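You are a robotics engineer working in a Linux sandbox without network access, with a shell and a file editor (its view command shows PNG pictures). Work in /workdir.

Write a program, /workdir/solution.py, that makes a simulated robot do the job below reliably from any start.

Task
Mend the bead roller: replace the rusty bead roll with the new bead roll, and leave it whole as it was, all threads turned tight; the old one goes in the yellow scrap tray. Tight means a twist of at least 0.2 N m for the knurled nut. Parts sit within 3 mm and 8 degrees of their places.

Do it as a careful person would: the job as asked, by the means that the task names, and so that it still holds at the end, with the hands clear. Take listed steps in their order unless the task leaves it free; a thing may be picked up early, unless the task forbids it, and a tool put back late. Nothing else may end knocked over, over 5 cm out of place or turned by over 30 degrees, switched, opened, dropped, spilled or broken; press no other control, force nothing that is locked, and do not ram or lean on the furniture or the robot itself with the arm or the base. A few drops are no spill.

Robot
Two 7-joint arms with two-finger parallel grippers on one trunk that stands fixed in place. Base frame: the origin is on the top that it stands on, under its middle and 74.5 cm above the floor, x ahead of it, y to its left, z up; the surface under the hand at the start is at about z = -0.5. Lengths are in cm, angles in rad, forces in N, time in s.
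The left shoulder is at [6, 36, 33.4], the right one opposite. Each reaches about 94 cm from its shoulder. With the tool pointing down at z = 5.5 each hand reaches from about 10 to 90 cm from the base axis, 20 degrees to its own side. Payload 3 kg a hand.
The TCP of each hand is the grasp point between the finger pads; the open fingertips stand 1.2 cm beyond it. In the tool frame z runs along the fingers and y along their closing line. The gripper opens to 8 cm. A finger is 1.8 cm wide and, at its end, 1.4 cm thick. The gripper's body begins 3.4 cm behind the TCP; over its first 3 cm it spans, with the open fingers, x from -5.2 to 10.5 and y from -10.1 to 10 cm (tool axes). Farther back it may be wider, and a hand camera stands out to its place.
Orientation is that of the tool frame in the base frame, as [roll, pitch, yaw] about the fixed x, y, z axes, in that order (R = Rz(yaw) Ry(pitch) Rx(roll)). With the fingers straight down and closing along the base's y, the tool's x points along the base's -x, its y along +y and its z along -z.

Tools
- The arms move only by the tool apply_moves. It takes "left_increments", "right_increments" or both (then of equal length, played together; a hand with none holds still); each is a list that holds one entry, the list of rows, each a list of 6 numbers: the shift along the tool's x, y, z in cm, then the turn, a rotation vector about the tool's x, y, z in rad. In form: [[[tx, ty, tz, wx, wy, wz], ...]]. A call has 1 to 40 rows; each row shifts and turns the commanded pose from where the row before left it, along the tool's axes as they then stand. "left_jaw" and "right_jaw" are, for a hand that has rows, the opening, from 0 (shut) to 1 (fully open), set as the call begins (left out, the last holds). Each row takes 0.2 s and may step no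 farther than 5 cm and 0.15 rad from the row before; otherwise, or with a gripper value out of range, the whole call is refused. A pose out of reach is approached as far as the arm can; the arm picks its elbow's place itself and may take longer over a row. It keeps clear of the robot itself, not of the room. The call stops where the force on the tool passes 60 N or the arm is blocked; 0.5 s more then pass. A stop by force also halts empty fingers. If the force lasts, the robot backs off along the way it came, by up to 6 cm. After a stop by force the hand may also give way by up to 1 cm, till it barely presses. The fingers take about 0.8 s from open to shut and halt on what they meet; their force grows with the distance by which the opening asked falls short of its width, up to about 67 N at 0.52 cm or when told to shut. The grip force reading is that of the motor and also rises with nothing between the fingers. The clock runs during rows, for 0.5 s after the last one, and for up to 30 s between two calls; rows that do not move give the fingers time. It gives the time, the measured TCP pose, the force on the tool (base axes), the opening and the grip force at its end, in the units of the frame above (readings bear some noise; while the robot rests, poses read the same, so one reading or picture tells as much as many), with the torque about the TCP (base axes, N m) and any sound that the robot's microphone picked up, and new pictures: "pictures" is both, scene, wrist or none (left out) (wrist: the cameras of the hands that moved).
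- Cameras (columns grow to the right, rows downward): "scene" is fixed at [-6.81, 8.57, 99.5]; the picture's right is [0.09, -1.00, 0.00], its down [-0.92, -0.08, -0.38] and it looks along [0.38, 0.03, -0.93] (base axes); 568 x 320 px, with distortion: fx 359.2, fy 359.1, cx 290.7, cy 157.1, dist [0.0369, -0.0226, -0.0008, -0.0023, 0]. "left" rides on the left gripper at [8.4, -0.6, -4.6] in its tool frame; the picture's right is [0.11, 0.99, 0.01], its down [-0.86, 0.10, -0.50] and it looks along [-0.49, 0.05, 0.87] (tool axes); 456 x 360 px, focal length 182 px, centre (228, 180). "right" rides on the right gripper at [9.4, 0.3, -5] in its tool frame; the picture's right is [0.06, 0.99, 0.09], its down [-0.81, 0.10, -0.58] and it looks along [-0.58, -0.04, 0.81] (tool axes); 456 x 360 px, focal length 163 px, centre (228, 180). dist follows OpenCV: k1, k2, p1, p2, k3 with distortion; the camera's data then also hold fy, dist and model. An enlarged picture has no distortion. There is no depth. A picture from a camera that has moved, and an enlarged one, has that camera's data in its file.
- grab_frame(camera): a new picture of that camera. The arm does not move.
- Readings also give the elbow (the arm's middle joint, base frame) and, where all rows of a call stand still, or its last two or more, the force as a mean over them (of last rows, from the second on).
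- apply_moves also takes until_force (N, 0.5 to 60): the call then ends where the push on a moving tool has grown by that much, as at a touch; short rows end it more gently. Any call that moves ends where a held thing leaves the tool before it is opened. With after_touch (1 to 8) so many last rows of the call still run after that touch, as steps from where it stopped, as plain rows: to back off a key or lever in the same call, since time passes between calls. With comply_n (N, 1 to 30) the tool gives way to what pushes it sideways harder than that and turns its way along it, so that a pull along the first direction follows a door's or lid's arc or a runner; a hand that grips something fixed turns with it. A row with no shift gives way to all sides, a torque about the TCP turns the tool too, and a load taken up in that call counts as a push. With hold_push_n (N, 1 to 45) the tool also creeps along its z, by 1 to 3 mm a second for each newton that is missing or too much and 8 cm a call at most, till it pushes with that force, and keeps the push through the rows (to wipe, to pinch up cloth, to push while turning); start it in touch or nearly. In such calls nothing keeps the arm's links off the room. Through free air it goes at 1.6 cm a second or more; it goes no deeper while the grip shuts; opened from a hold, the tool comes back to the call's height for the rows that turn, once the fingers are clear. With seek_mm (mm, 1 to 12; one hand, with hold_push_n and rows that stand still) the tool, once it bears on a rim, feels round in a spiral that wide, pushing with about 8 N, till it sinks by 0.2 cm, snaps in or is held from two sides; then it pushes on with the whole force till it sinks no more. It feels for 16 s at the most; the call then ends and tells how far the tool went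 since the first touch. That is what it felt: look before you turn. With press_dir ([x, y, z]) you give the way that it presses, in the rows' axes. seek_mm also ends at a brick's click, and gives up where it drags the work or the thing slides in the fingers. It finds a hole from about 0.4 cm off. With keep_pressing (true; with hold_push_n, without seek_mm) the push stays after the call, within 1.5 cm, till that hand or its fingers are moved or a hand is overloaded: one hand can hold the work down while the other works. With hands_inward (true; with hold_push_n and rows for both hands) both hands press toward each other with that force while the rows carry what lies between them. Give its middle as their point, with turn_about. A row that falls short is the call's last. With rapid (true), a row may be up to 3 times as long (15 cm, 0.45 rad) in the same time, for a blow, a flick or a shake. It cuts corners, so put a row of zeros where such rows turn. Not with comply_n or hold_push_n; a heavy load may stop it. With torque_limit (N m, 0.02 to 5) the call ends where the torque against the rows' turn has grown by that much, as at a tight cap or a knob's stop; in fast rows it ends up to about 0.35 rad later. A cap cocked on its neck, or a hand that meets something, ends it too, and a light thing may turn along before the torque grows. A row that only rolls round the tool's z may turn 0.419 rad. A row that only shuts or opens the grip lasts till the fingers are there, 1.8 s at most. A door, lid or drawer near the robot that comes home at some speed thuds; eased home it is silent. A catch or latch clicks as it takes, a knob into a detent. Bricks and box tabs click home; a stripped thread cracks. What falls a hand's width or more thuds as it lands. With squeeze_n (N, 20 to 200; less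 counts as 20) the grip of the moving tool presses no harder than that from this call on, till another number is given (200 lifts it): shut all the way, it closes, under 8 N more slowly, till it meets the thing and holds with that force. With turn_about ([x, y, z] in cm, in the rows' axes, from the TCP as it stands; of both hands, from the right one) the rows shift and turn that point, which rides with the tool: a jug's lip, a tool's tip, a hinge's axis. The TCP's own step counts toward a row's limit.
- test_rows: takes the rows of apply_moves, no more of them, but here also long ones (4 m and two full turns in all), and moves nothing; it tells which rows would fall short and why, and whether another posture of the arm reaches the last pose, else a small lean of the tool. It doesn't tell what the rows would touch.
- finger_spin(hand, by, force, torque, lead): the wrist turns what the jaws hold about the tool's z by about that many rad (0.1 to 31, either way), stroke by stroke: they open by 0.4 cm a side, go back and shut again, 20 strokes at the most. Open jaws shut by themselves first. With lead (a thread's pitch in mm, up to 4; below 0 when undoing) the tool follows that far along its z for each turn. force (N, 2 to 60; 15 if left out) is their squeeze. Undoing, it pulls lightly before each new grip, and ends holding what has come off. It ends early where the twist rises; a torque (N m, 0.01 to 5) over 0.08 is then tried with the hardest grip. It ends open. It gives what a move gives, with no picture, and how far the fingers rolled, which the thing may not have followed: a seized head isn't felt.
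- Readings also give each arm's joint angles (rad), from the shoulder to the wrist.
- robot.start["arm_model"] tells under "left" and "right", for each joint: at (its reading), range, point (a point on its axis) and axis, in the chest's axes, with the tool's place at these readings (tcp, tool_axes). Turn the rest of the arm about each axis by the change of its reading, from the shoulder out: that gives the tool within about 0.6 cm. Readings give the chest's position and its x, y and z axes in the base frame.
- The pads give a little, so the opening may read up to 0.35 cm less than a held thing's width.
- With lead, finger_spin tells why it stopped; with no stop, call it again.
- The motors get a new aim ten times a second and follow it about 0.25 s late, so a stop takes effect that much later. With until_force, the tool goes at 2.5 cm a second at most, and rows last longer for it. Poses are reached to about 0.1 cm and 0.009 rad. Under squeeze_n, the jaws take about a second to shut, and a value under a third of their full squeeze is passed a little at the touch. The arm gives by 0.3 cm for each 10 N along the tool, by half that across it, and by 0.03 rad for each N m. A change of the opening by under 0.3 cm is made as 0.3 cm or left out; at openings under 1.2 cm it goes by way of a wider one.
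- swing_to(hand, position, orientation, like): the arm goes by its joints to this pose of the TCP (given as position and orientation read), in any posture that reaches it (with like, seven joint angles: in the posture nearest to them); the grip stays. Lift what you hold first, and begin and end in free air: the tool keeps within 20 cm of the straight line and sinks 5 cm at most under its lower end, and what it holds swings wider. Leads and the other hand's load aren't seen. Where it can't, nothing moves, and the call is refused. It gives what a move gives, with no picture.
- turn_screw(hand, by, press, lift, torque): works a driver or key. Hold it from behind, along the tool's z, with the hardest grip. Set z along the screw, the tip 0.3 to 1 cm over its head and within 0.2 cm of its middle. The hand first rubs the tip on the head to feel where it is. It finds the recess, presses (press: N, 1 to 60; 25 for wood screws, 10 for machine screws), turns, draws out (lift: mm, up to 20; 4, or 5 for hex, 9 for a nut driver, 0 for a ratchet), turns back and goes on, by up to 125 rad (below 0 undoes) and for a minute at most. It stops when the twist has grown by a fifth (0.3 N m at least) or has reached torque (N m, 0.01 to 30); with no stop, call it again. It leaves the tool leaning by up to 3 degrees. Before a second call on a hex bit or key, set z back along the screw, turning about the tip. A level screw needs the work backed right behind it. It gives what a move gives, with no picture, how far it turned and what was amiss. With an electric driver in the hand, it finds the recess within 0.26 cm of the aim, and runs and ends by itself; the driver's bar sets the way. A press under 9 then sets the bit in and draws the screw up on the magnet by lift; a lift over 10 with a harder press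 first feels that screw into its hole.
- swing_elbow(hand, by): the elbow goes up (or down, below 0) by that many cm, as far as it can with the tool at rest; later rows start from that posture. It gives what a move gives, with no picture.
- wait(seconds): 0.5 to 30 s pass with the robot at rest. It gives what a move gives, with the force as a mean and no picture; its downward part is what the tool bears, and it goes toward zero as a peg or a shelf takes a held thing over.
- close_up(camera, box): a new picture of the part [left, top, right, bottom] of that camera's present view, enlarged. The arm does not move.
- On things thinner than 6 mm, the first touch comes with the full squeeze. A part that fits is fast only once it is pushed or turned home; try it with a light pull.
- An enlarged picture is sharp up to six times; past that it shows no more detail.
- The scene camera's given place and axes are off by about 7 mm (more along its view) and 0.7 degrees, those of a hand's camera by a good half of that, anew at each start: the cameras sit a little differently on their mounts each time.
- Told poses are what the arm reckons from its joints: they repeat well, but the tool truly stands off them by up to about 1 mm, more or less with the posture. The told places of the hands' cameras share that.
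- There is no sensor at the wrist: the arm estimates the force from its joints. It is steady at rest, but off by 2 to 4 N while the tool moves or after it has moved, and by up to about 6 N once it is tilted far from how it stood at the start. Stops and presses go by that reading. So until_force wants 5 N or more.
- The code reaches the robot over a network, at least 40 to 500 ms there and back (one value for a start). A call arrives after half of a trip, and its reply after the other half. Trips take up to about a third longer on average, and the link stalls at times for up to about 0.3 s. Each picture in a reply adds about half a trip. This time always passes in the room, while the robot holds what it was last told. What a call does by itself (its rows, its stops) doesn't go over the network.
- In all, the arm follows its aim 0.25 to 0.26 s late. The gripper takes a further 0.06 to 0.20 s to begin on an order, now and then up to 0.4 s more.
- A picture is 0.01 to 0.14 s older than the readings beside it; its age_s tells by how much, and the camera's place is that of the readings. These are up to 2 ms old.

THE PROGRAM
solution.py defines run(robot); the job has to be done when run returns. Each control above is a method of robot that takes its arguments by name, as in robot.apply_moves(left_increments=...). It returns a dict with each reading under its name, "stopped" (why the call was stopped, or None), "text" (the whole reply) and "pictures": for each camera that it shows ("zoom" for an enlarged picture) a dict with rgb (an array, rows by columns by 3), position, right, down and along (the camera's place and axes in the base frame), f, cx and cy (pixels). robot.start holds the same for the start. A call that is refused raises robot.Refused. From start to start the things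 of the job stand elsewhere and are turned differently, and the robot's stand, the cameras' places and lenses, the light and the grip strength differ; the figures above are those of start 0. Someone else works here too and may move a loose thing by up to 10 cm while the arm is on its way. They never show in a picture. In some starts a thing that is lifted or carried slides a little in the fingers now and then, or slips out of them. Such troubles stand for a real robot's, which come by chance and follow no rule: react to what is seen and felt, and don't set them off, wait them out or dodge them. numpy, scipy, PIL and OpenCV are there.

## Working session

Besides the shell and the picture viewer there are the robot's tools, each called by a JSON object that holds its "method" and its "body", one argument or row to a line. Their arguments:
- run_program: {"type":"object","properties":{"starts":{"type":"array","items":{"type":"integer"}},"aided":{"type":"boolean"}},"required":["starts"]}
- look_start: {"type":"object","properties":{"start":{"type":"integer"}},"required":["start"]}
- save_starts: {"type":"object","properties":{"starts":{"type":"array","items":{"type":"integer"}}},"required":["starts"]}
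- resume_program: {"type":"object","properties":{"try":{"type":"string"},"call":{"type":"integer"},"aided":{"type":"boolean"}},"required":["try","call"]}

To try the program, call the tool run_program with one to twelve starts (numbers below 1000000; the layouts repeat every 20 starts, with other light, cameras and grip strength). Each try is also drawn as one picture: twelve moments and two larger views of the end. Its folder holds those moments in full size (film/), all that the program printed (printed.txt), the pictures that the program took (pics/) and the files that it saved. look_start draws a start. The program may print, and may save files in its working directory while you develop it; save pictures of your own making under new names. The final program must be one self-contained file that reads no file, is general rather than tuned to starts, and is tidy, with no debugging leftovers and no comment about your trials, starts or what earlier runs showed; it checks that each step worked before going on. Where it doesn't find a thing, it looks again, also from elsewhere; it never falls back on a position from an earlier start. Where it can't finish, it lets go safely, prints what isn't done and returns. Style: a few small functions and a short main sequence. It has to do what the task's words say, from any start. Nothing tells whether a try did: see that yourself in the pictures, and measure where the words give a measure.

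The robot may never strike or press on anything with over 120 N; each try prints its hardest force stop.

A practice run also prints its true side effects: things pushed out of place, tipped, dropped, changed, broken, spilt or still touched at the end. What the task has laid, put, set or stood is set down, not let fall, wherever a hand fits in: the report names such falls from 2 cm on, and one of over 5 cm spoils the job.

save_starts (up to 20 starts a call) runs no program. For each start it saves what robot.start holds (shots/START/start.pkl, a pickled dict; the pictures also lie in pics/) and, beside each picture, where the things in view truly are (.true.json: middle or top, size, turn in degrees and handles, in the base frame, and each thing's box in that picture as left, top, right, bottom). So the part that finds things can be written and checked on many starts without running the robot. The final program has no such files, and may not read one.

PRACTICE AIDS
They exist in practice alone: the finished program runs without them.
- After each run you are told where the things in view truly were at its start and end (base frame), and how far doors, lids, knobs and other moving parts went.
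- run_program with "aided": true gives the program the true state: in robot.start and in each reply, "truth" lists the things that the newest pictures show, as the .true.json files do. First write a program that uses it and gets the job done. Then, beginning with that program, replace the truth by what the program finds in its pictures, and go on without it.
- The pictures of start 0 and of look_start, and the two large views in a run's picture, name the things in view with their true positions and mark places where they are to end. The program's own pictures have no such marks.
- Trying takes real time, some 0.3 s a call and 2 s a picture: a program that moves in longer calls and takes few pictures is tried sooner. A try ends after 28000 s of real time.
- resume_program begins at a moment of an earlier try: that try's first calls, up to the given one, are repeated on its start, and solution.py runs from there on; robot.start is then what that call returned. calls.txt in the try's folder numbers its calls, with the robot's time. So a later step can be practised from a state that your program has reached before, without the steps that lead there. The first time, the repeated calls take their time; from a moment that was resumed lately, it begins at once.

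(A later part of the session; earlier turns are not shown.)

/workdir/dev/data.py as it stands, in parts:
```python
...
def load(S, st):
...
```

```bash
cd /workdir && sed -n '130,312p' runs/014_start2/log.txt | cut -c1-215 | sed 's/stopped in row/stop/; s/(right hand): the force on the tool//; s/\[-\?0.0, -\?0.0, /[/'
```

```text
 198.3 103    grip right [21.34  1.01 10.1 ] in part [0.   0.   1.35] lean 0.00 twist -0.25 strain 0.00 clear 2.02 0.0s
 202.6 104    . apply_ r 12 {'right_jaw': 0.51} [21.32  0.87 17.  ] F [ 0.  -0.7  0.5] Mz 0.01 w 3.98 q [-1.11  0.21  2.24  2.71 -0.31  0.59 -0.33]  
 202.6 105    m019 bridge bar OK bead  sc [0.85 1.  ] d [-0.01  0.    0.01] [-0.0, -0.001, 0.001] ERR [ 0.04 -0.01 -0.15] yaw 0 tilt 0/0 0.1s
 204.4 106    . apply_ r 1  [21.25  1.02 13.11] F [ 0.5 -0.4  0.8] Mz 0.1 w 3.98 q [-0.98  0.04  2.15  2.73 -0.07  0.44 -0.48]  
 204.4 107    m020 bridge bar OK bead  sc [0.93 1.  ] d [ 0.01  0.01 -0.02] [0.0, -0.001, -0.0] ERR [ 0.02  0.01 -0.17] yaw 0 tilt 0/0 0.1s
 206.6 108    . apply_ r 6 {'until_force': 8} [21.3  1.1 10.1] F [0.3 0.3 1.2] Mz 0.13 w 3.98 q [-1.   -0.13  2.24  2.72  0.32  0.35 -0.76]  
 207.8 109   . apply_ r 1 {'squeeze_n': 60, 'right_jaw': 0.0} [21.3  1.1 10.1] F [0.5 0.  1.3] Mz 0.14 w 2.83 q [-1.   -0.13  2.24  2.72  0.32  0.35 -0.76]  
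 207.8 109   > lift right bridge bar
 209.5 110    . apply_ r 5 {'until_force': 15} [21.25  0.99 12.1 ] F [ 0.8  0.6 -3.7] Mz -0.13 w 2.83 q [-0.93 -0.02  2.11  2.73  0.05  0.39 -0.57]  
 209.5 110   > set_down right
 213.9 111    . apply_ r 17  [ 54.02 -38.94   5.11] F [-0.1  0.7 -2.3] Mz 0.07 w 2.83 q [-0.89  0.54  0.72  2.38 -0.82  0.48  0.  ]  
 213.9 112    m021 bridge bar OK right sc [0.94 1.  ] d [ 0.    0.   -0.02] [0.0, 0.009, -0.0] ERR [-0.05  0.01 -0.12] yaw -0 tilt 1/1 0.1s
 214.9 113    . apply_ r 1  [ 54.09 -38.97   3.18] F [ 0.6 -0.2 -2.8] Mz 0.07 w 2.83 q [-0.84  0.58  0.65  2.36 -0.88  0.44  0.04]  
 214.9 113    > lower right
 217.6 114     . apply_ r 14 {'until_force': 6} [ 54.05 -38.97   1.19] F [-0.1  0.2 -2.2] Mz -0.02 w 2.83 q [-0.81  0.64  0.61  2.33 -0.95  0.42  0.08] stop 11  changed b
 217.6 114     = lower 0.024
 219.0 115    . apply_ r 3 {'right_jaw': 0.51} [ 54.02 -38.96   5.18] F [1.3 0.4 0. ] Mz -0.12 w 4.03 q [-0.9   0.54  0.72  2.39 -0.83  0.47 -0.01]  
 219.0 116    m022 bridge bar OK - sc [0.98 1.  ] d [ 0.04  0.03 -0.07] [-0.0, -0.007, 0.001] ERR [ 0.01  0.02 -0.13] yaw 0 tilt 0/0 0.1s
 219.0 116  > lay_aside keeper
 219.0 116   > reach_for keeper
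 219.0 116    grip right [20.66  5.71  8.77] in part [0.  0.  2.3] lean 0.00 twist -0.30 strain 0.00 clear 0.24 0.0s
 224.0 117    . apply_ r 16 {'right_jaw': 0.48} [20.75  5.65 15.69] F [ 1.1  0.8 -0.8] Mz 0.21 w 4.03 q [-0.81 -0.01  2.04  2.59  0.01  0.55 -0.49]  
 224.0 118    m023 bead roller OK - sc [0.84 0.86] d [-0.    0.02 -0.01] [0.0] ERR [ 0.04  0.02 -0.17] yaw 0 tilt 0/0 0.1s
 224.0 119    m024 keeper OK bead  sc [0.95 0.99] d [-0.    0.01 -0.03] [-0.0, 0.001, -0.003] ERR [ 0.05  0.02 -0.13] yaw 0 tilt 0/0 0.1s
 226.0 120    . apply_ r 1  [20.57  5.74 11.79] F [-0.5 -0.1  0.7] Mz 0.08 w 4.03 q [-0.87 -0.22  2.17  2.58  0.41  0.48 -0.77]  
 226.0 121    m025 bead roller OK - sc [0.81 0.89] d [ 0.04 -0.05  0.  ] [0.0] ERR [ 0.07 -0.03 -0.17] yaw 0 tilt 0/0 0.1s
 226.0 122    m026 keeper OK bead  sc [0.93 0.99] d [-0.02  0.03  0.05] [-0.002, -0.003, 0.001] ERR [ 0.06 -0.06 -0.08] yaw 0 tilt 0/0 0.1s
 228.7 123    . apply_ r 6 {'until_force': 8} [20.63  5.64  8.79] F [1.  0.5 0.1] Mz -0.02 w 4.03 q [-1.02 -0.31  2.35  2.56  0.58  0.41 -0.9 ] stop 6  changed by as much
 229.7 124   . apply_ r 1 {'squeeze_n': 60, 'right_jaw': 0.0} [20.63  5.64  8.79] F [0.8 0.5 0.3] Mz -0.02 w 2.6 q [-1.02 -0.31  2.35  2.56  0.58  0.41 -0.9 ]  
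 229.7 124   > lift right keeper
 230.9 125    . apply_ r 3 {'until_force': 15} [20.69  5.62 10.24] F [ 0.5  0.4 -0.5] Mz -0.24 w 2.6 q [-0.96 -0.26  2.27  2.58  0.5   0.44 -0.84]  
 230.9 125   > set_down right
 236.1 126    . apply_ r 18  [ 53.95 -24.06   6.24] F [ 0.7  0.1 -1.4] Mz 0.1 w 2.6 q [-0.68  0.58  0.82  2.34 -0.88  0.55  0.07]  
 236.1 128    m027 keeper OK right sc [0.89 1.  ] d [-0.05  0.    0.01] [-0.0, -0.012, -0.0] ERR [-0.06 -0.02 -0.04] yaw -0 tilt 0/1 0.1s
 237.5 129    . apply_ r 1  [ 54.01 -24.01   4.16] F [ 0.1  0.2 -0.9] Mz 0.17 w 2.6 q [-0.62  0.63  0.76  2.31 -0.93  0.55  0.1 ]  
 237.5 129    > lower right
 240.2 130     . apply_ r 14 {'until_force': 6} [ 54.03 -23.96   2.22] F [0.2 0.1 1.3] Mz 0.24 w 2.6 q [-0.57  0.67  0.71  2.29 -0.96  0.53  0.13] stop 11  changed by as 
 240.2 130     = lower 0.074
 241.7 131    . apply_ r 3 {'right_jaw': 0.48} [ 54.03 -23.93   6.28] F [0.  0.6 0.3] Mz -0.19 w 3.89 q [-0.66  0.58  0.81  2.33 -0.85  0.57  0.05]  
 241.7 133    m028 keeper OK - sc [0.99 1.  ] d [ 0.01  0.01 -0.03] [0.001, -0.011, -0.005] ERR [ 0.03 -0.05 -0.09] yaw -0 tilt 0/0 0.1s
 241.7 133  > lay_aside keeper
 241.7 133   > reach_for keeper
 241.7 133    grip right [22.06 -3.73  8.76] in part [0.  0.  2.3] lean 0.00 twist -0.18 strain 0.00 clear 0.24 0.0s
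 245.2 134    . apply_ r 11 {'right_jaw': 0.48} [22.08 -3.64 15.85] F [ 0.4 -0.6 -0.1] Mz -0.05 w 3.89 q [-1.09  0.38  2.08  2.81 -0.61  0.6  -0.17]  
 245.2 135    m029 bead roller OK - sc [0.9 0.7] d [-0.08  0.05 -0.  ] [0.001] ERR [-0.    0.02 -0.17] yaw 0 tilt 0/0 0.1s
 245.2 136    m030 keeper OK bead  sc [0.9  0.94] d [-0.02 -0.02  0.02] [0.001, -0.001, -0.003] ERR [ 0.   -0.   -0.08] yaw 0 tilt 0/0 0.1s
 246.7 137    . apply_ r 2  [22.04 -3.68 11.78] F [1.1 0.4 0.5] Mz 0.22 w 3.89 q [-0.86  0.19  1.86  2.83 -0.46  0.41 -0.28]  
 246.7 138    m031 bead roller OK - sc [0.91 0.65] d [ 0.03 -0.02 -0.01] [-0.002] ERR [ 0.03  0.   -0.18] yaw 0 tilt 0/0 0.1s
 246.7 139    m032 keeper OK bead  sc [0.89 0.84] d [-0.02  0.01  0.01] [-0.002, -0.002, -0.009] ERR [ 0.01 -0.05 -0.08] yaw -1 tilt 0/0 0.1s
 249.0 140    . apply_ r 6 {'until_force': 8} [22.03 -3.83  8.83] F [ 0.   0.6 -0.8] Mz 0.29 w 3.89 q [-0.05  0.1   1.07  2.84 -0.33  0.26 -0.36]  
 250.2 141   . apply_ r 1 {'squeeze_n': 60, 'right_jaw': 0.0} [22.03 -3.84  8.82] F [ 0.   0.4 -0.6] Mz 0.3 w 2.6 q [-0.05  0.1   1.07  2.84 -0.33  0.26 -0.36]  
 250.2 141   > lift right keeper
 251.4 142    . apply_ r 3 {'until_force': 15} [22.04 -3.81 10.24] F [ 0.4 -0.5 -1.2] Mz -0.15 w 2.6 q [-0.14 -0.05  1.3   2.85  0.18  0.3  -0.72]  
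 251.4 142   > set_down right
 256.2 143    . apply_ r 18  [ 38.89 -45.04   6.22] F [ 0.1  0.7 -0.1] Mz 0.04 w 2.6 q [-0.74  0.13  0.38  2.88 -0.34  0.15 -0.29]  
 256.2 145    m033 keeper OK right sc [0.97 1.  ] d [-0.05  0.   -0.  ] [-0.0, -0.011, 0.0] ERR [ 0.01 -0.02 -0.09] yaw -0 tilt 0/1 0.1s
 257.6 146    . apply_ r 1  [ 38.85 -45.01   4.1 ] F [0.1 0.4 0.2] Mz 0.2 w 2.6 q [-0.62  0.22  0.22  2.84 -0.52  0.1  -0.15]  
 257.6 146    > lower right
 260.5 147     . apply_ r 14 {'until_force': 6} [ 38.93 -45.02   2.24] F [ 0.3 -0.4 -0.5] Mz 0.01 w 2.6 q [-0.49  0.3   0.08  2.81 -0.61  0.05 -0.07] stop 11  changed by 
 260.5 147     = lower 0.075
 261.9 148    . apply_ r 3 {'right_jaw': 0.48} [ 38.87 -45.     6.24] F [0.9 0.4 0.1] Mz -0.01 w 3.89 q [-0.76  0.13  0.4   2.87 -0.34  0.17 -0.28]  
 261.9 150    m034 keeper OK - sc [1. 1.] d [ 0.03 -0.01 -0.04] [0.001, -0.006, 0.004] ERR [ 0.06 -0.01 -0.09] yaw 0 tilt 0/0 0.1s
 261.9 150  > scrap rusty roll
 261.9 150   > reach_for rusty roll
 261.9 150    grip left [21.1   2.55  6.11] in part [1.57 0.   0.33] lean 0.00 twist 0.50 strain 0.00 clear 0.88 2.4s
 267.1 151    . apply_ r 8  [ 41.9  -31.98  32.98] F [ 0.2  0.  -0.5] Mz -0.1 w 3.89 q [-0.59 -0.47  0.62  2.42  0.25  1.43 -0.14]  
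 271.0 152    . apply_ l 16 {'left_jaw': 0.53} [21.06  2.59 13.01] F [0.2 0.  2.2] Mz 0.2 w 4.2 q [ 0.96 -0.1   0.2   2.83  0.04  0.41 -0.31]  
 271.0 153    m035 bead roller OK - sc [0.78 0.79] d [ 0.03 -0.    0.02] [0.005] ERR [ 0.05 -0.   -0.15] yaw 0 tilt 0/0 0.1s
 271.0 153    m036 rusty roll OK bead  sc [0.71 0.95] d [-0.    0.03  0.12] [-0.003] ERR [ 0.02 -0.01  0.03] yaw 0 tilt 11/0 0.0s
 272.1 154    . apply_ l 1  [21.13  2.49  9.21] F [-1.9 -0.1  1.2] Mz 0.1 w 4.2 q [ 0.94  0.04  0.19  2.82 -0.03  0.28 -0.26]  
 272.1 155    m037 bead roller OK - sc [0.81 0.71] d [0.04 0.04 0.03] [0.001] ERR [ 0.1   0.04 -0.12] yaw 0 tilt 0/0 0.1s
 272.1 155    m038 rusty roll OK bead  sc [0.67 0.94] d [ 0.01  0.   -0.01] [-0.006] ERR [0.06 0.03 0.05] yaw 0 tilt 11/0 0.0s
 274.2 156    . apply_ l 6 {'until_force': 8} [21.11  2.63  6.21] F [-0.8 -0.5  1.8] Mz 0.08 w 4.2 q [ 0.96  0.16  0.15  2.81 -0.12  0.17 -0.2 ]  
 275.9 157   . apply_ l 1 {'squeeze_n': 60, 'left_jaw': 0.0} [21.1   2.62  6.25] F [-0.6 -0.7  1.7] Mz 0.11 w 2.97 q [ 0.96  0.16  0.15  2.81 -0.12  0.17 -0.2 ]  
 275.9 157   > lift left rusty roll
 277.7 158    . apply_ l 6 {'until_force': 15} [21.07  2.7   9.16] F [-1.8 -0.9 -4. ] Mz 0.16 w 2.97 q [ 0.93  0.04  0.21  2.83 -0.02  0.27 -0.27]  
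 277.7 158   > set_down left scrap tray
 281.2 159    . apply_ l 13  [ 28.13 -25.47   6.35] F [-1.8 -1.4 -3.5] Mz 0.04 w 2.97 q [ 1.06  0.7   0.18  1.79 -0.2   0.66 -0.22]  
 281.2 160    m039 scrap tray OK - sc [0.72 0.9 ] d [ 0.07  0.12 -0.09] [0.003] ERR [ 0.11  0.27 -0.19] yaw 0 tilt 0/0 0.1s
 281.2 160    m040 rusty roll OK left sc [0.78 1.  ] d [-0.07  0.    0.13] [-0.0, -0.013, -0.0] ERR [ 0.03 -0.02 -0.09] yaw -0 tilt 11/1 0.0s
 282.2 161    . apply_ l 1  [ 28.08 -25.21   4.48] F [-0.1 -0.1 -3.4] Mz -0.05 w 2.97 q [ 1.05  0.73  0.18  1.8  -0.2   0.61 -0.22]  
 282.2 161    > lower left
 285.2 162     . apply_ l 14 {'until_force': 6} [ 28.19 -25.3    2.39] F [ 0.2 -0.9 -3.3] Mz 0.08 w 2.97 q [ 1.06  0.78  0.17  1.78 -0.21  0.59 -0.21] stop 11 (left hand): the force on the tool changed by 
 285.2 162     = lower -0.001
 286.6 163    . apply_ l 3 {'left_jaw': 0.53} [ 28.19 -25.3    6.33] F [-1.  -0.2  0.4] Mz 0.12 w 4.26 q [ 1.04  0.7   0.19  1.8  -0.2   0.65 -0.22]  
 286.6 164    m041 rusty roll OK - sc [0.8 1. ] d [ 0.08 -0.25 -0.1 ] [0.0, -0.049, 0.001] ERR [ 0.07 -0.12 -0.22] yaw 0 tilt 12/3 0.1s
 286.6 164  > fit new roll
 286.6 164   > reach_for new roll
 286.6 164    grip right [25.8  33.79  2.95] in part [2.33 0.   0.33] lean 0.13 twist 1.29 strain 0.00 clear 0.82 3.6s
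 295.9 165    . apply_ l 22  [38.22 56.01 35.1 ] F [-2.  -1.3  0.7] Mz 0.15 w 4.26 q [ 0.1  -0.42 -0.53  2.35 -0.31  1.46 -0.28]  
 305.4 166    . apply_ r 35 {'right_jaw': 0.53} [24.92 33.59  9.91] F [ 1.8 -1.  -0.1] Mz 0.01 w 4.2 q [ 0.68  1.05  0.89  1.46 -1.03  1.06 -1.56]  
 305.4 167    m042 roll rest OK - sc [0.92 0.88] d [ 0.04 -0.05 -0.  ] [0.001] ERR [ 0.04 -0.06 -0.19] yaw 0 tilt 0/0 0.1s
 305.4 167    m043 new roll OK - sc [0.84 1.  ] d [-0.03  0.16 -0.01] [0.0, 0.007, -0.029] ERR [ 0.01 -0.05 -0.13] yaw 0 tilt 11/2 0.0s
 306.7 168    . apply_ r 2  [25.38 33.82  5.96] F [0.6 1.  0.2] Mz 0.1 w 4.2 q [ 0.69  1.13  0.87  1.41 -1.07  1.03 -1.54]  
 306.7 169    m044 roll rest OK - sc [0.89 0.92] d [-0.01 -0.   -0.02] [0.0] ERR [ 0.03 -0.06 -0.22] yaw 0 tilt 0/0 0.1s
 306.7 169    m045 new roll OK - sc [0.75 1.  ] d [ 0.04  0.01 -0.01] [0.0, 0.005, 0.001] ERR [ 0.06 -0.04 -0.14] yaw 0 tilt 11/2 0.0s
 308.8 170    . apply_ r 6 {'until_force': 8} [25.85 33.88  2.82] F [ 0.9 -0.1  1. ] Mz 0.21 w 4.2 q [ 0.72  1.19  0.83  1.38 -1.09  1.   -1.54]  
 309.8 171   . apply_ r 1 {'squeeze_n': 60, 'right_jaw': 0.0} [25.86 33.88  2.86] F [1.2 0.  1.4] Mz 0.2 w 2.97 q [ 0.72  1.19  0.83  1.38 -1.09  1.   -1.54]  
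 309.8 171   > lift right new roll
 311.6 172    . apply_ r 6 {'until_force': 15} [25.88 33.89  5.74] F [-0.3 -1.2 -6. ] Mz -0.03 w 2.97 q [ 0.7   1.13  0.85  1.4  -1.06  1.02 -1.55]  
 311.6 172   > guide_in right new roll
 319.3 173    . apply_ r 25  [21.69 -1.29 12.14] F [-0.5 -0.1 -5. ] Mz 0.05 w 2.97 q [-0.41  0.1   1.53  2.69 -0.33  0.6  -0.3 ]  
 319.3 174    m046 bead roller OK - sc [0.88 0.66] d [-0.06 -0.02 -0.03] [-0.005] ERR [ 0.04  0.02 -0.15] yaw 0 tilt 0/0 0.1s
 319.3 174    m047 new roll OK right sc [0.89 1.  ] d [-0.02 -0.01 -0.07] [0.0, -0.039, -0.003] ERR [ 0.04 -0.03 -0.08] yaw 0 tilt 11/2 0.0s
 320.8 175    . apply_ r 3  [21.73 -1.34  9.58] F [-0.4  0.1 -4.6] Mz 0.16 w 2.97 q [-0.07  0.2   1.14  2.7  -0.54  0.51 -0.15]  
 320.8 176    m048 bead roller OK - sc [0.83 0.62] d [ 0.01 -0.01  0.  ] [-0.001] ERR [ 0.05  0.01 -0.15] yaw 0 tilt 0/0 0.1s
 320.8 176    m049 new roll OK right sc [0.8 1. ] d [-0.03 -0.    0.  ] [-0.0, 0.001, -0.001] ERR [ 0.01 -0.03 -0.15] yaw 0 tilt 11/0 0.0s
 321.9 177    . apply_ r 1  [21.63 -1.31  8.85] F [ 0.8  0.1 -4.2] Mz 0.12 w 2.97 q [-0.02  0.24  1.07  2.69 -0.6   0.5  -0.11]  
 321.9 178    m050 bead roller OK - sc [0.86 0.58] d [-0.01 -0.04 -0.  ] [0.0] ERR [ 0.03 -0.03 -0.15] yaw 0 tilt 0/0 0.1s
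 321.9 178    > lower right
 325.8 179     . apply_ r 18 {'until_force': 6} [21.67 -1.43  6.02] F [ 1.3  0.5 -5.7] Mz -0.07 w 2.97 q [ 0.13  0.34  0.88  2.66 -0.8   0.47  0.04] stop 15  changed by a
 325.8 179     = lower 0.079
 325.8 179    = guide_in 0.079
 327.2 180   . apply_ r 3 {'right_jaw': 0.53} [21.61 -0.96  9.95] F [ 0.9  0.3 -0.2] Mz -0.03 w 4.26 q [-0.07  0.19  1.16  2.69 -0.5   0.51 -0.18]  
 327.2 181   m051 bead roller OK - sc [0.87 0.75] d [ 0.    0.05 -0.02] [0.0] ERR [ 0.04  0.02 -0.17] yaw 0 tilt 0/0 0.1s
 327.2 181   m052 new roll OK bead  sc [0.81 1.  ] d [-0.01 -0.01 -0.05] [0.0] ERR [ 0.05  0.01 -0.07] yaw 0 tilt 11/0 0.0s
 327.2 181  > fit keeper
 327.2 181   > reach_for keeper
 327.2 181    grip right [ 54.03 -23.96   2.17] in part [0.  0.  2.3] lean 0.01 twist -0.25 strain 0.00 clear 1.82 0.0s
 331.2 182    . apply_ r 14 {'right_jaw': 0.48} [ 54.15 -23.9    9.18] F [-0.5  0.   0.5] Mz 0.06 w 3.86 q [-0.37  0.36  0.56  2.4  -0.43  0.47 -0.24]  
 331.2 184    m053 keeper OK - sc [1. 1.] d [ 0.02  0.01 -0.  ] [-0.0, 0.002, 0.006] ERR [ 0.06 -0.05 -0.1 ] yaw 0 tilt 0/0 0.1s
 332.6 185    . apply_ r 2  [ 53.97 -23.95   5.17] F [-0.2  0.1 -0.5] Mz 0.04 w 3.86 q [-0.29  0.46  0.46  2.37 -0.54  0.39 -0.15]  
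 332.6 187    m054 keeper NO - sc [0.   0.02] d [0. 0. 0.] [0.0] ERR [-4.74  7.45 -0.1 ] yaw -4 tilt 1/0 0.1s
 332.6 187    m055 keeper NO - sc [0.01 0.02] d [0. 0. 0.] [0.0] ERR [-4.74  7.45 -0.1 ] yaw -4 tilt 1/0 0.1s
 332.6 187    > find keeper
 334.7 188     . apply_ r 4  [ 54.01 -24.01  17.18] F [ 0.1  0.  -0.5] Mz -0.03 w 3.86 q [-0.48  0.13  0.71  2.41 -0.14  0.64 -0.44]  
 334.7 190     m056 keeper OK - sc [0.99 0.99] d [-0.13  0.02 -0.01] [0.0, 0.008, -0.038] ERR [ 0.06 -0.07 -0.14] yaw 0 tilt 0/0 0.1s
 334.7 190    !! TROUBLE the keeper was not where it had been
 334.7 190  > fit keeper
 334.7 190   > reach_for keeper
 334.7 190    grip right [ 58.87 -31.46   2.12] in part [0.  0.  2.3] lean 0.01 twist -0.01 strain 0.00 clear 0.39 0.0s
 336.6 191    . apply_ r 4 {'right_jaw': 0.48} [ 59.01 -31.45   9.08] F [0.8 1.4 0.9] Mz 0.04 w 3.86 q [-0.48  0.44  0.54  2.26 -0.45  0.54 -0.47]  
 336.6 193    m057 keeper OK - sc [1. 1.] d [ 0.02  0.08 -0.01] [-0.0, -0.019, -0.001] ERR [ 0.07 -0.   -0.15] yaw 0 tilt 0/1 0.1s
 337.8 194    . apply_ r 1  [ 58.77 -31.44   5.24] F [0.5 0.8 0.9] Mz 0.03 w 3.86 q [-0.43  0.53  0.46  2.26 -0.52  0.45 -0.41]  
 337.8 196    m058 keeper OK - sc [0.98 0.96] d [-0.03 -0.05  0.09] [0.0, 0.001, -0.01] ERR [ 0.04 -0.05 -0.06] yaw -0 tilt 0/1 0.1s
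 340.1 197    . apply_ r 6 {'until_force': 8} [ 58.86 -31.41   2.25] F [0.5 0.1 1.7] Mz 0.14 w 3.86 q [-0.38  0.6   0.4   2.23 -0.57  0.4  -0.37]  
 341.1 198   . apply_ r 1 {'squeeze_n': 60, 'right_jaw': 0.0} [ 58.85 -31.44   2.24] F [ 0.7 -0.6  0.5] Mz 0.13 w 2.6 q [-0.39  0.6   0.41  2.22 -0.56  0.41 -0.38]  
 341.1 198   > lift right keeper
 342.3 199    . apply_ r 3 {'until_force': 15} [ 58.83 -31.43   3.62] F [ 0.7  0.8 -1.6] Mz 0.03 w 2.6 q [-0.41  0.57  0.43  2.24 -0.53  0.44 -0.39]  
 342.3 199   > guide_in right keeper
 347.4 200    . apply_ r 19  [20.55  5.75 13.06] F [-1.   0.7 -1.4] Mz 0.13 w 2.6 q [-0.65 -0.24  1.95  2.58  0.45  0.52 -0.8 ]  
 347.4 201    m059 bead roller OK - sc [0.84 0.93] d [ 0.02 -0.03 -0.01] [-0.001] ERR [ 0.06 -0.   -0.18] yaw 0 tilt 0/0 0.1s
 347.4 202    m060 keeper OK right sc [0.89 1.  ] d [-0.01  0.    0.03] [0.001, -0.001, 0.0] ERR [-0.02 -0.02 -0.1 ] yaw -1 tilt 1/0 0.1s
 348.9 203    . apply_ r 2  [20.67  5.75 11.11] F [-0.2 -0.4 -0.3] Mz 0.09 w 2.6 q [-0.78 -0.3   2.1   2.56  0.58  0.49 -0.9 ]  
 348.9 204    m061 bead roller OK - sc [0.85 0.95] d [ 0.    0.01 -0.01] [-0.0] ERR [ 0.06  0.01 -0.2 ] yaw 0 tilt 0/0 0.1s
 348.9 205    m062 keeper OK right sc [0.91 1.  ] d [-0.01 -0.    0.  ] [0.001, -0.001, -0.0] ERR [ 0.06 -0.06 -0.19] yaw -1 tilt 0/0 0.1s
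 350.3 206    . apply_ r 1  [20.69  5.73 10.32] F [ 0.9  1.3 -1.5] Mz 0.19 w 2.6 q [-0.81 -0.33  2.14  2.56  0.62  0.48 -0.92]  
 350.3 207    m063 bead roller OK - sc [0.85 0.95] d [ 0.01 -0.02  0.01] [0.001] ERR [ 0.07 -0.01 -0.19] yaw 0 tilt 0/0 0.1s
 350.3 207    > lower right
 353.1 208     . apply_ r 13 {'until_force': 6} [20.64  5.72  8.84] F [ 1.5 -0.6  0.6] Mz 0.24 w 2.6 q [-0.87 -0.37  2.22  2.54  0.68  0.47 -0.97] stop 10  changed by as 
 353.1 208     = lower 0.026
 353.1 208    = guide_in 0.026
 354.5 209   . apply_ r 3 {'right_jaw': 0.48} [20.65  5.66 12.89] F [ 0.4  0.4 -1.4] Mz -0.21 w 3.89 q [-0.66 -0.25  1.96  2.57  0.46  0.52 -0.81]  
 354.5 210   m064 bead roller OK - sc [0.86 0.87] d [-0.    0.    0.01] [-0.001] ERR [ 0.07 -0.01 -0.18] yaw 0 tilt 0/0 0.1s
 354.5 211   m065 keeper OK bead  sc [0.94 1.  ] d [-0.05  0.02 -0.01] [-0.001, -0.003, 0.006] ERR [ 0.03 -0.05 -0.1 ] yaw -0 tilt 0/0 0.1s
 354.5 211  > fit keeper
 354.5 211   > reach_for keeper
 354.5 211    grip right [ 39.06 -45.01   2.17] in part [0.  0.  2.3] lean 0.01 twist -0.25 strain 0.00 clear 1.82 0.0s
 359.0 212    . apply_ r 16 {'right_jaw': 0.48} [ 39.03 -45.07   9.02] F [1.3 0.3 0.4] Mz 0.11 w 3.89 q [-1.17 -0.    0.91  2.9   0.01  0.25 -0.54]  
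 359.0 214    m066 keeper OK - sc [0.99 1.  ] d [ 0.06  0.01 -0.07] [0.001, -0.005, 0.004] ERR [ 0.12  0.01 -0.17] yaw 0 tilt 0/1 0.1s
 360.4 215    . apply_ r 1  [ 39.08 -44.99   5.07] F [ 0.5  0.5 -0.7] Mz 0.2 w 3.89 q [-0.94  0.22  0.49  2.83 -0.71  0.14 -0.03]  
 360.4 217    m067 keeper OK - sc [0.99 0.99] d [-0.05  0.01  0.06] [-0.003] ERR [ 0.08  0.01 -0.11] yaw 0 tilt 0/1 0.1s
 362.7 218    . apply_ r 6 {'until_force': 8} [ 39.06 -45.01   2.09] F [ 0.7 -0.6  0.4] Mz 0.19 w 3.89 q [-0.71  0.34  0.21  2.77 -0.96  0.07  0.19]  
 363.9 219   . apply_ r 1 {'squeeze_n': 60, 'right_jaw': 0.0} [ 39.04 -45.01   2.09] F [ 0.7 -0.6  0.6] Mz 0.18 w 2.6 q [-0.7   0.34  0.21  2.77 -0.96  0.07  0.19]  
 363.9 219   > lift right keeper
 365.1 220    . apply_ r 3 {'until_force': 15} [ 39.05 -44.99   3.55] F [ 0.4  0.  -0.7] Mz -0.09 w 2.6 q [-0.81  0.28  0.33  2.8  -0.84  0.1   0.09]  
 365.1 220   > guide_in right keeper
 370.1 221    . apply_ r 17  [22.11 -3.77 13.17] F [ 1.2  0.6 -1. ] Mz 0.12 w 2.6 q [-0.12 -0.43  1.4   2.8   0.85  0.59 -1.2 ]  
 370.1 222    m068 bead roller OK - sc [0.88 0.69] d [0.01 0.03 0.01] [-0.0] ERR [ 0.08  0.03 -0.16] yaw 0 tilt 0/0 0.1s
 370.1 223    m069 keeper OK right sc [0.96 1.  ] d [ 0.08  0.   -0.04] [0.0, -0.01, -0.0] ERR [ 0.04 -0.03 -0.07] yaw 0 tilt 0/1 0.1s
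 371.8 224    . apply_ r 3  [22.08 -3.64 10.92] F [ 1.2  0.1 -0.2] Mz 0.09 w 2.6 q [-0.3  -0.36  1.6   2.79  0.82  0.49 -1.18]  
 371.8 225    m070 bead roller OK - sc [0.88 0.66] d [-0.   -0.01  0.01] [-0.0] ERR [ 0.08  0.02 -0.15] yaw 0 tilt 0/0 0.1s
 371.8 226    m071 keeper OK right sc [0.94 1.  ] d [-0.02 -0.   -0.01] [0.001, -0.009, -0.001] ERR [-0.02 -0.02 -0.13] yaw 0 tilt 1/1 0.1s
 373.3 227    . apply_ r 1  [22.05 -3.59 10.12] F [ 1.   0.2 -0.2] Mz 0.06 w 2.6 q [-0.39 -0.35  1.69  2.78  0.82  0.47 -1.17]  
 373.3 228    m072 bead roller OK - sc [0.88 0.68] d [ 0.01 -0.   -0.01] [-0.0] ERR [ 0.09  0.01 -0.16] yaw 0 tilt 0/0 0.1s
 373.3 228    > lower right
 375.9 229     . apply_ r 13 {'until_force': 6} [21.99 -3.6   8.88] F [-1.   1.3 -1.3] Mz 0.03 w 2.6 q [-0.52 -0.34  1.84  2.77  0.86  0.43 -1.2 ] stop 9  passed its limi
 375.9 229     = lower 0.215
 375.9 229    = guide_in 0.215
 377.8 230   . apply_ r 3 {'right_jaw': 0.48} [22.02 -3.55 12.85] F [ 0.4 -0.9  0.5] Mz 0.0 w 3.89 q [-0.14 -0.4   1.42  2.79  0.78  0.57 -1.14]  
 377.8 231   m073 bead roller OK - sc [0.9  0.67] d [0.02 0.03 0.  ] [-0.0] ERR [ 0.11 -0.06 -0.15] yaw 0 tilt 0/0 0.1s
 377.8 232   m074 keeper OK bead  sc [0.84 0.89] d [-0.04 -0.01 -0.22] [0.001, -0.003, 0.004] ERR [ 0.04  0.01 -0.1 ] yaw 0 tilt 0/0 0.1s
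 377.8 232  > fit bridge bar
```

```bash
cd /workdir && python3 -c "
import pickle
s=pickle.load(open('shots/2/start.pkl','rb'))
m=s['arm_model']['right']
for k,v in m.items(): print(k,v)
"
```

```text
at [0.00506, -0.60336, 0.06929, 2.61031, 0.04328, 1.13289, 0.04381]
range [[-2.86234, 2.86234], [-1.72788, 1.72788], [-2.86234, 2.86234], [0.10472, 3.03687], [-2.86234, 2.86234], [-0.57596, 3.12414], [-3.64774, 2.07694]]
point [[6.0, -36.0, 0.0], [6.0, -36.0, 0.0], [-11.93, -36.09, 26.02], [-5.16, -35.49, 30.69], [33.07, -33.45, 21.91], [33.07, -33.45, 21.91], [41.87, -33.07, 11.22]]
axis [[0.0, 0.0, 1.0], [-0.0051, 1.0, 0.0], [-0.5674, -0.0029, 0.8234], [-0.0621, 0.9973, -0.0392], [0.9052, 0.0397, -0.4232], [-0.0438, 0.999, 0.0], [0.001, 0.0, -1.0]]
slides [False, False, False, False, False, False, False]
tcp [41.88, -33.07, 1.22]
tool_axes [[-1.0, 0.0, -0.001], [0.0, 1.0, 0.0], [0.001, 0.0, -1.0]]
```

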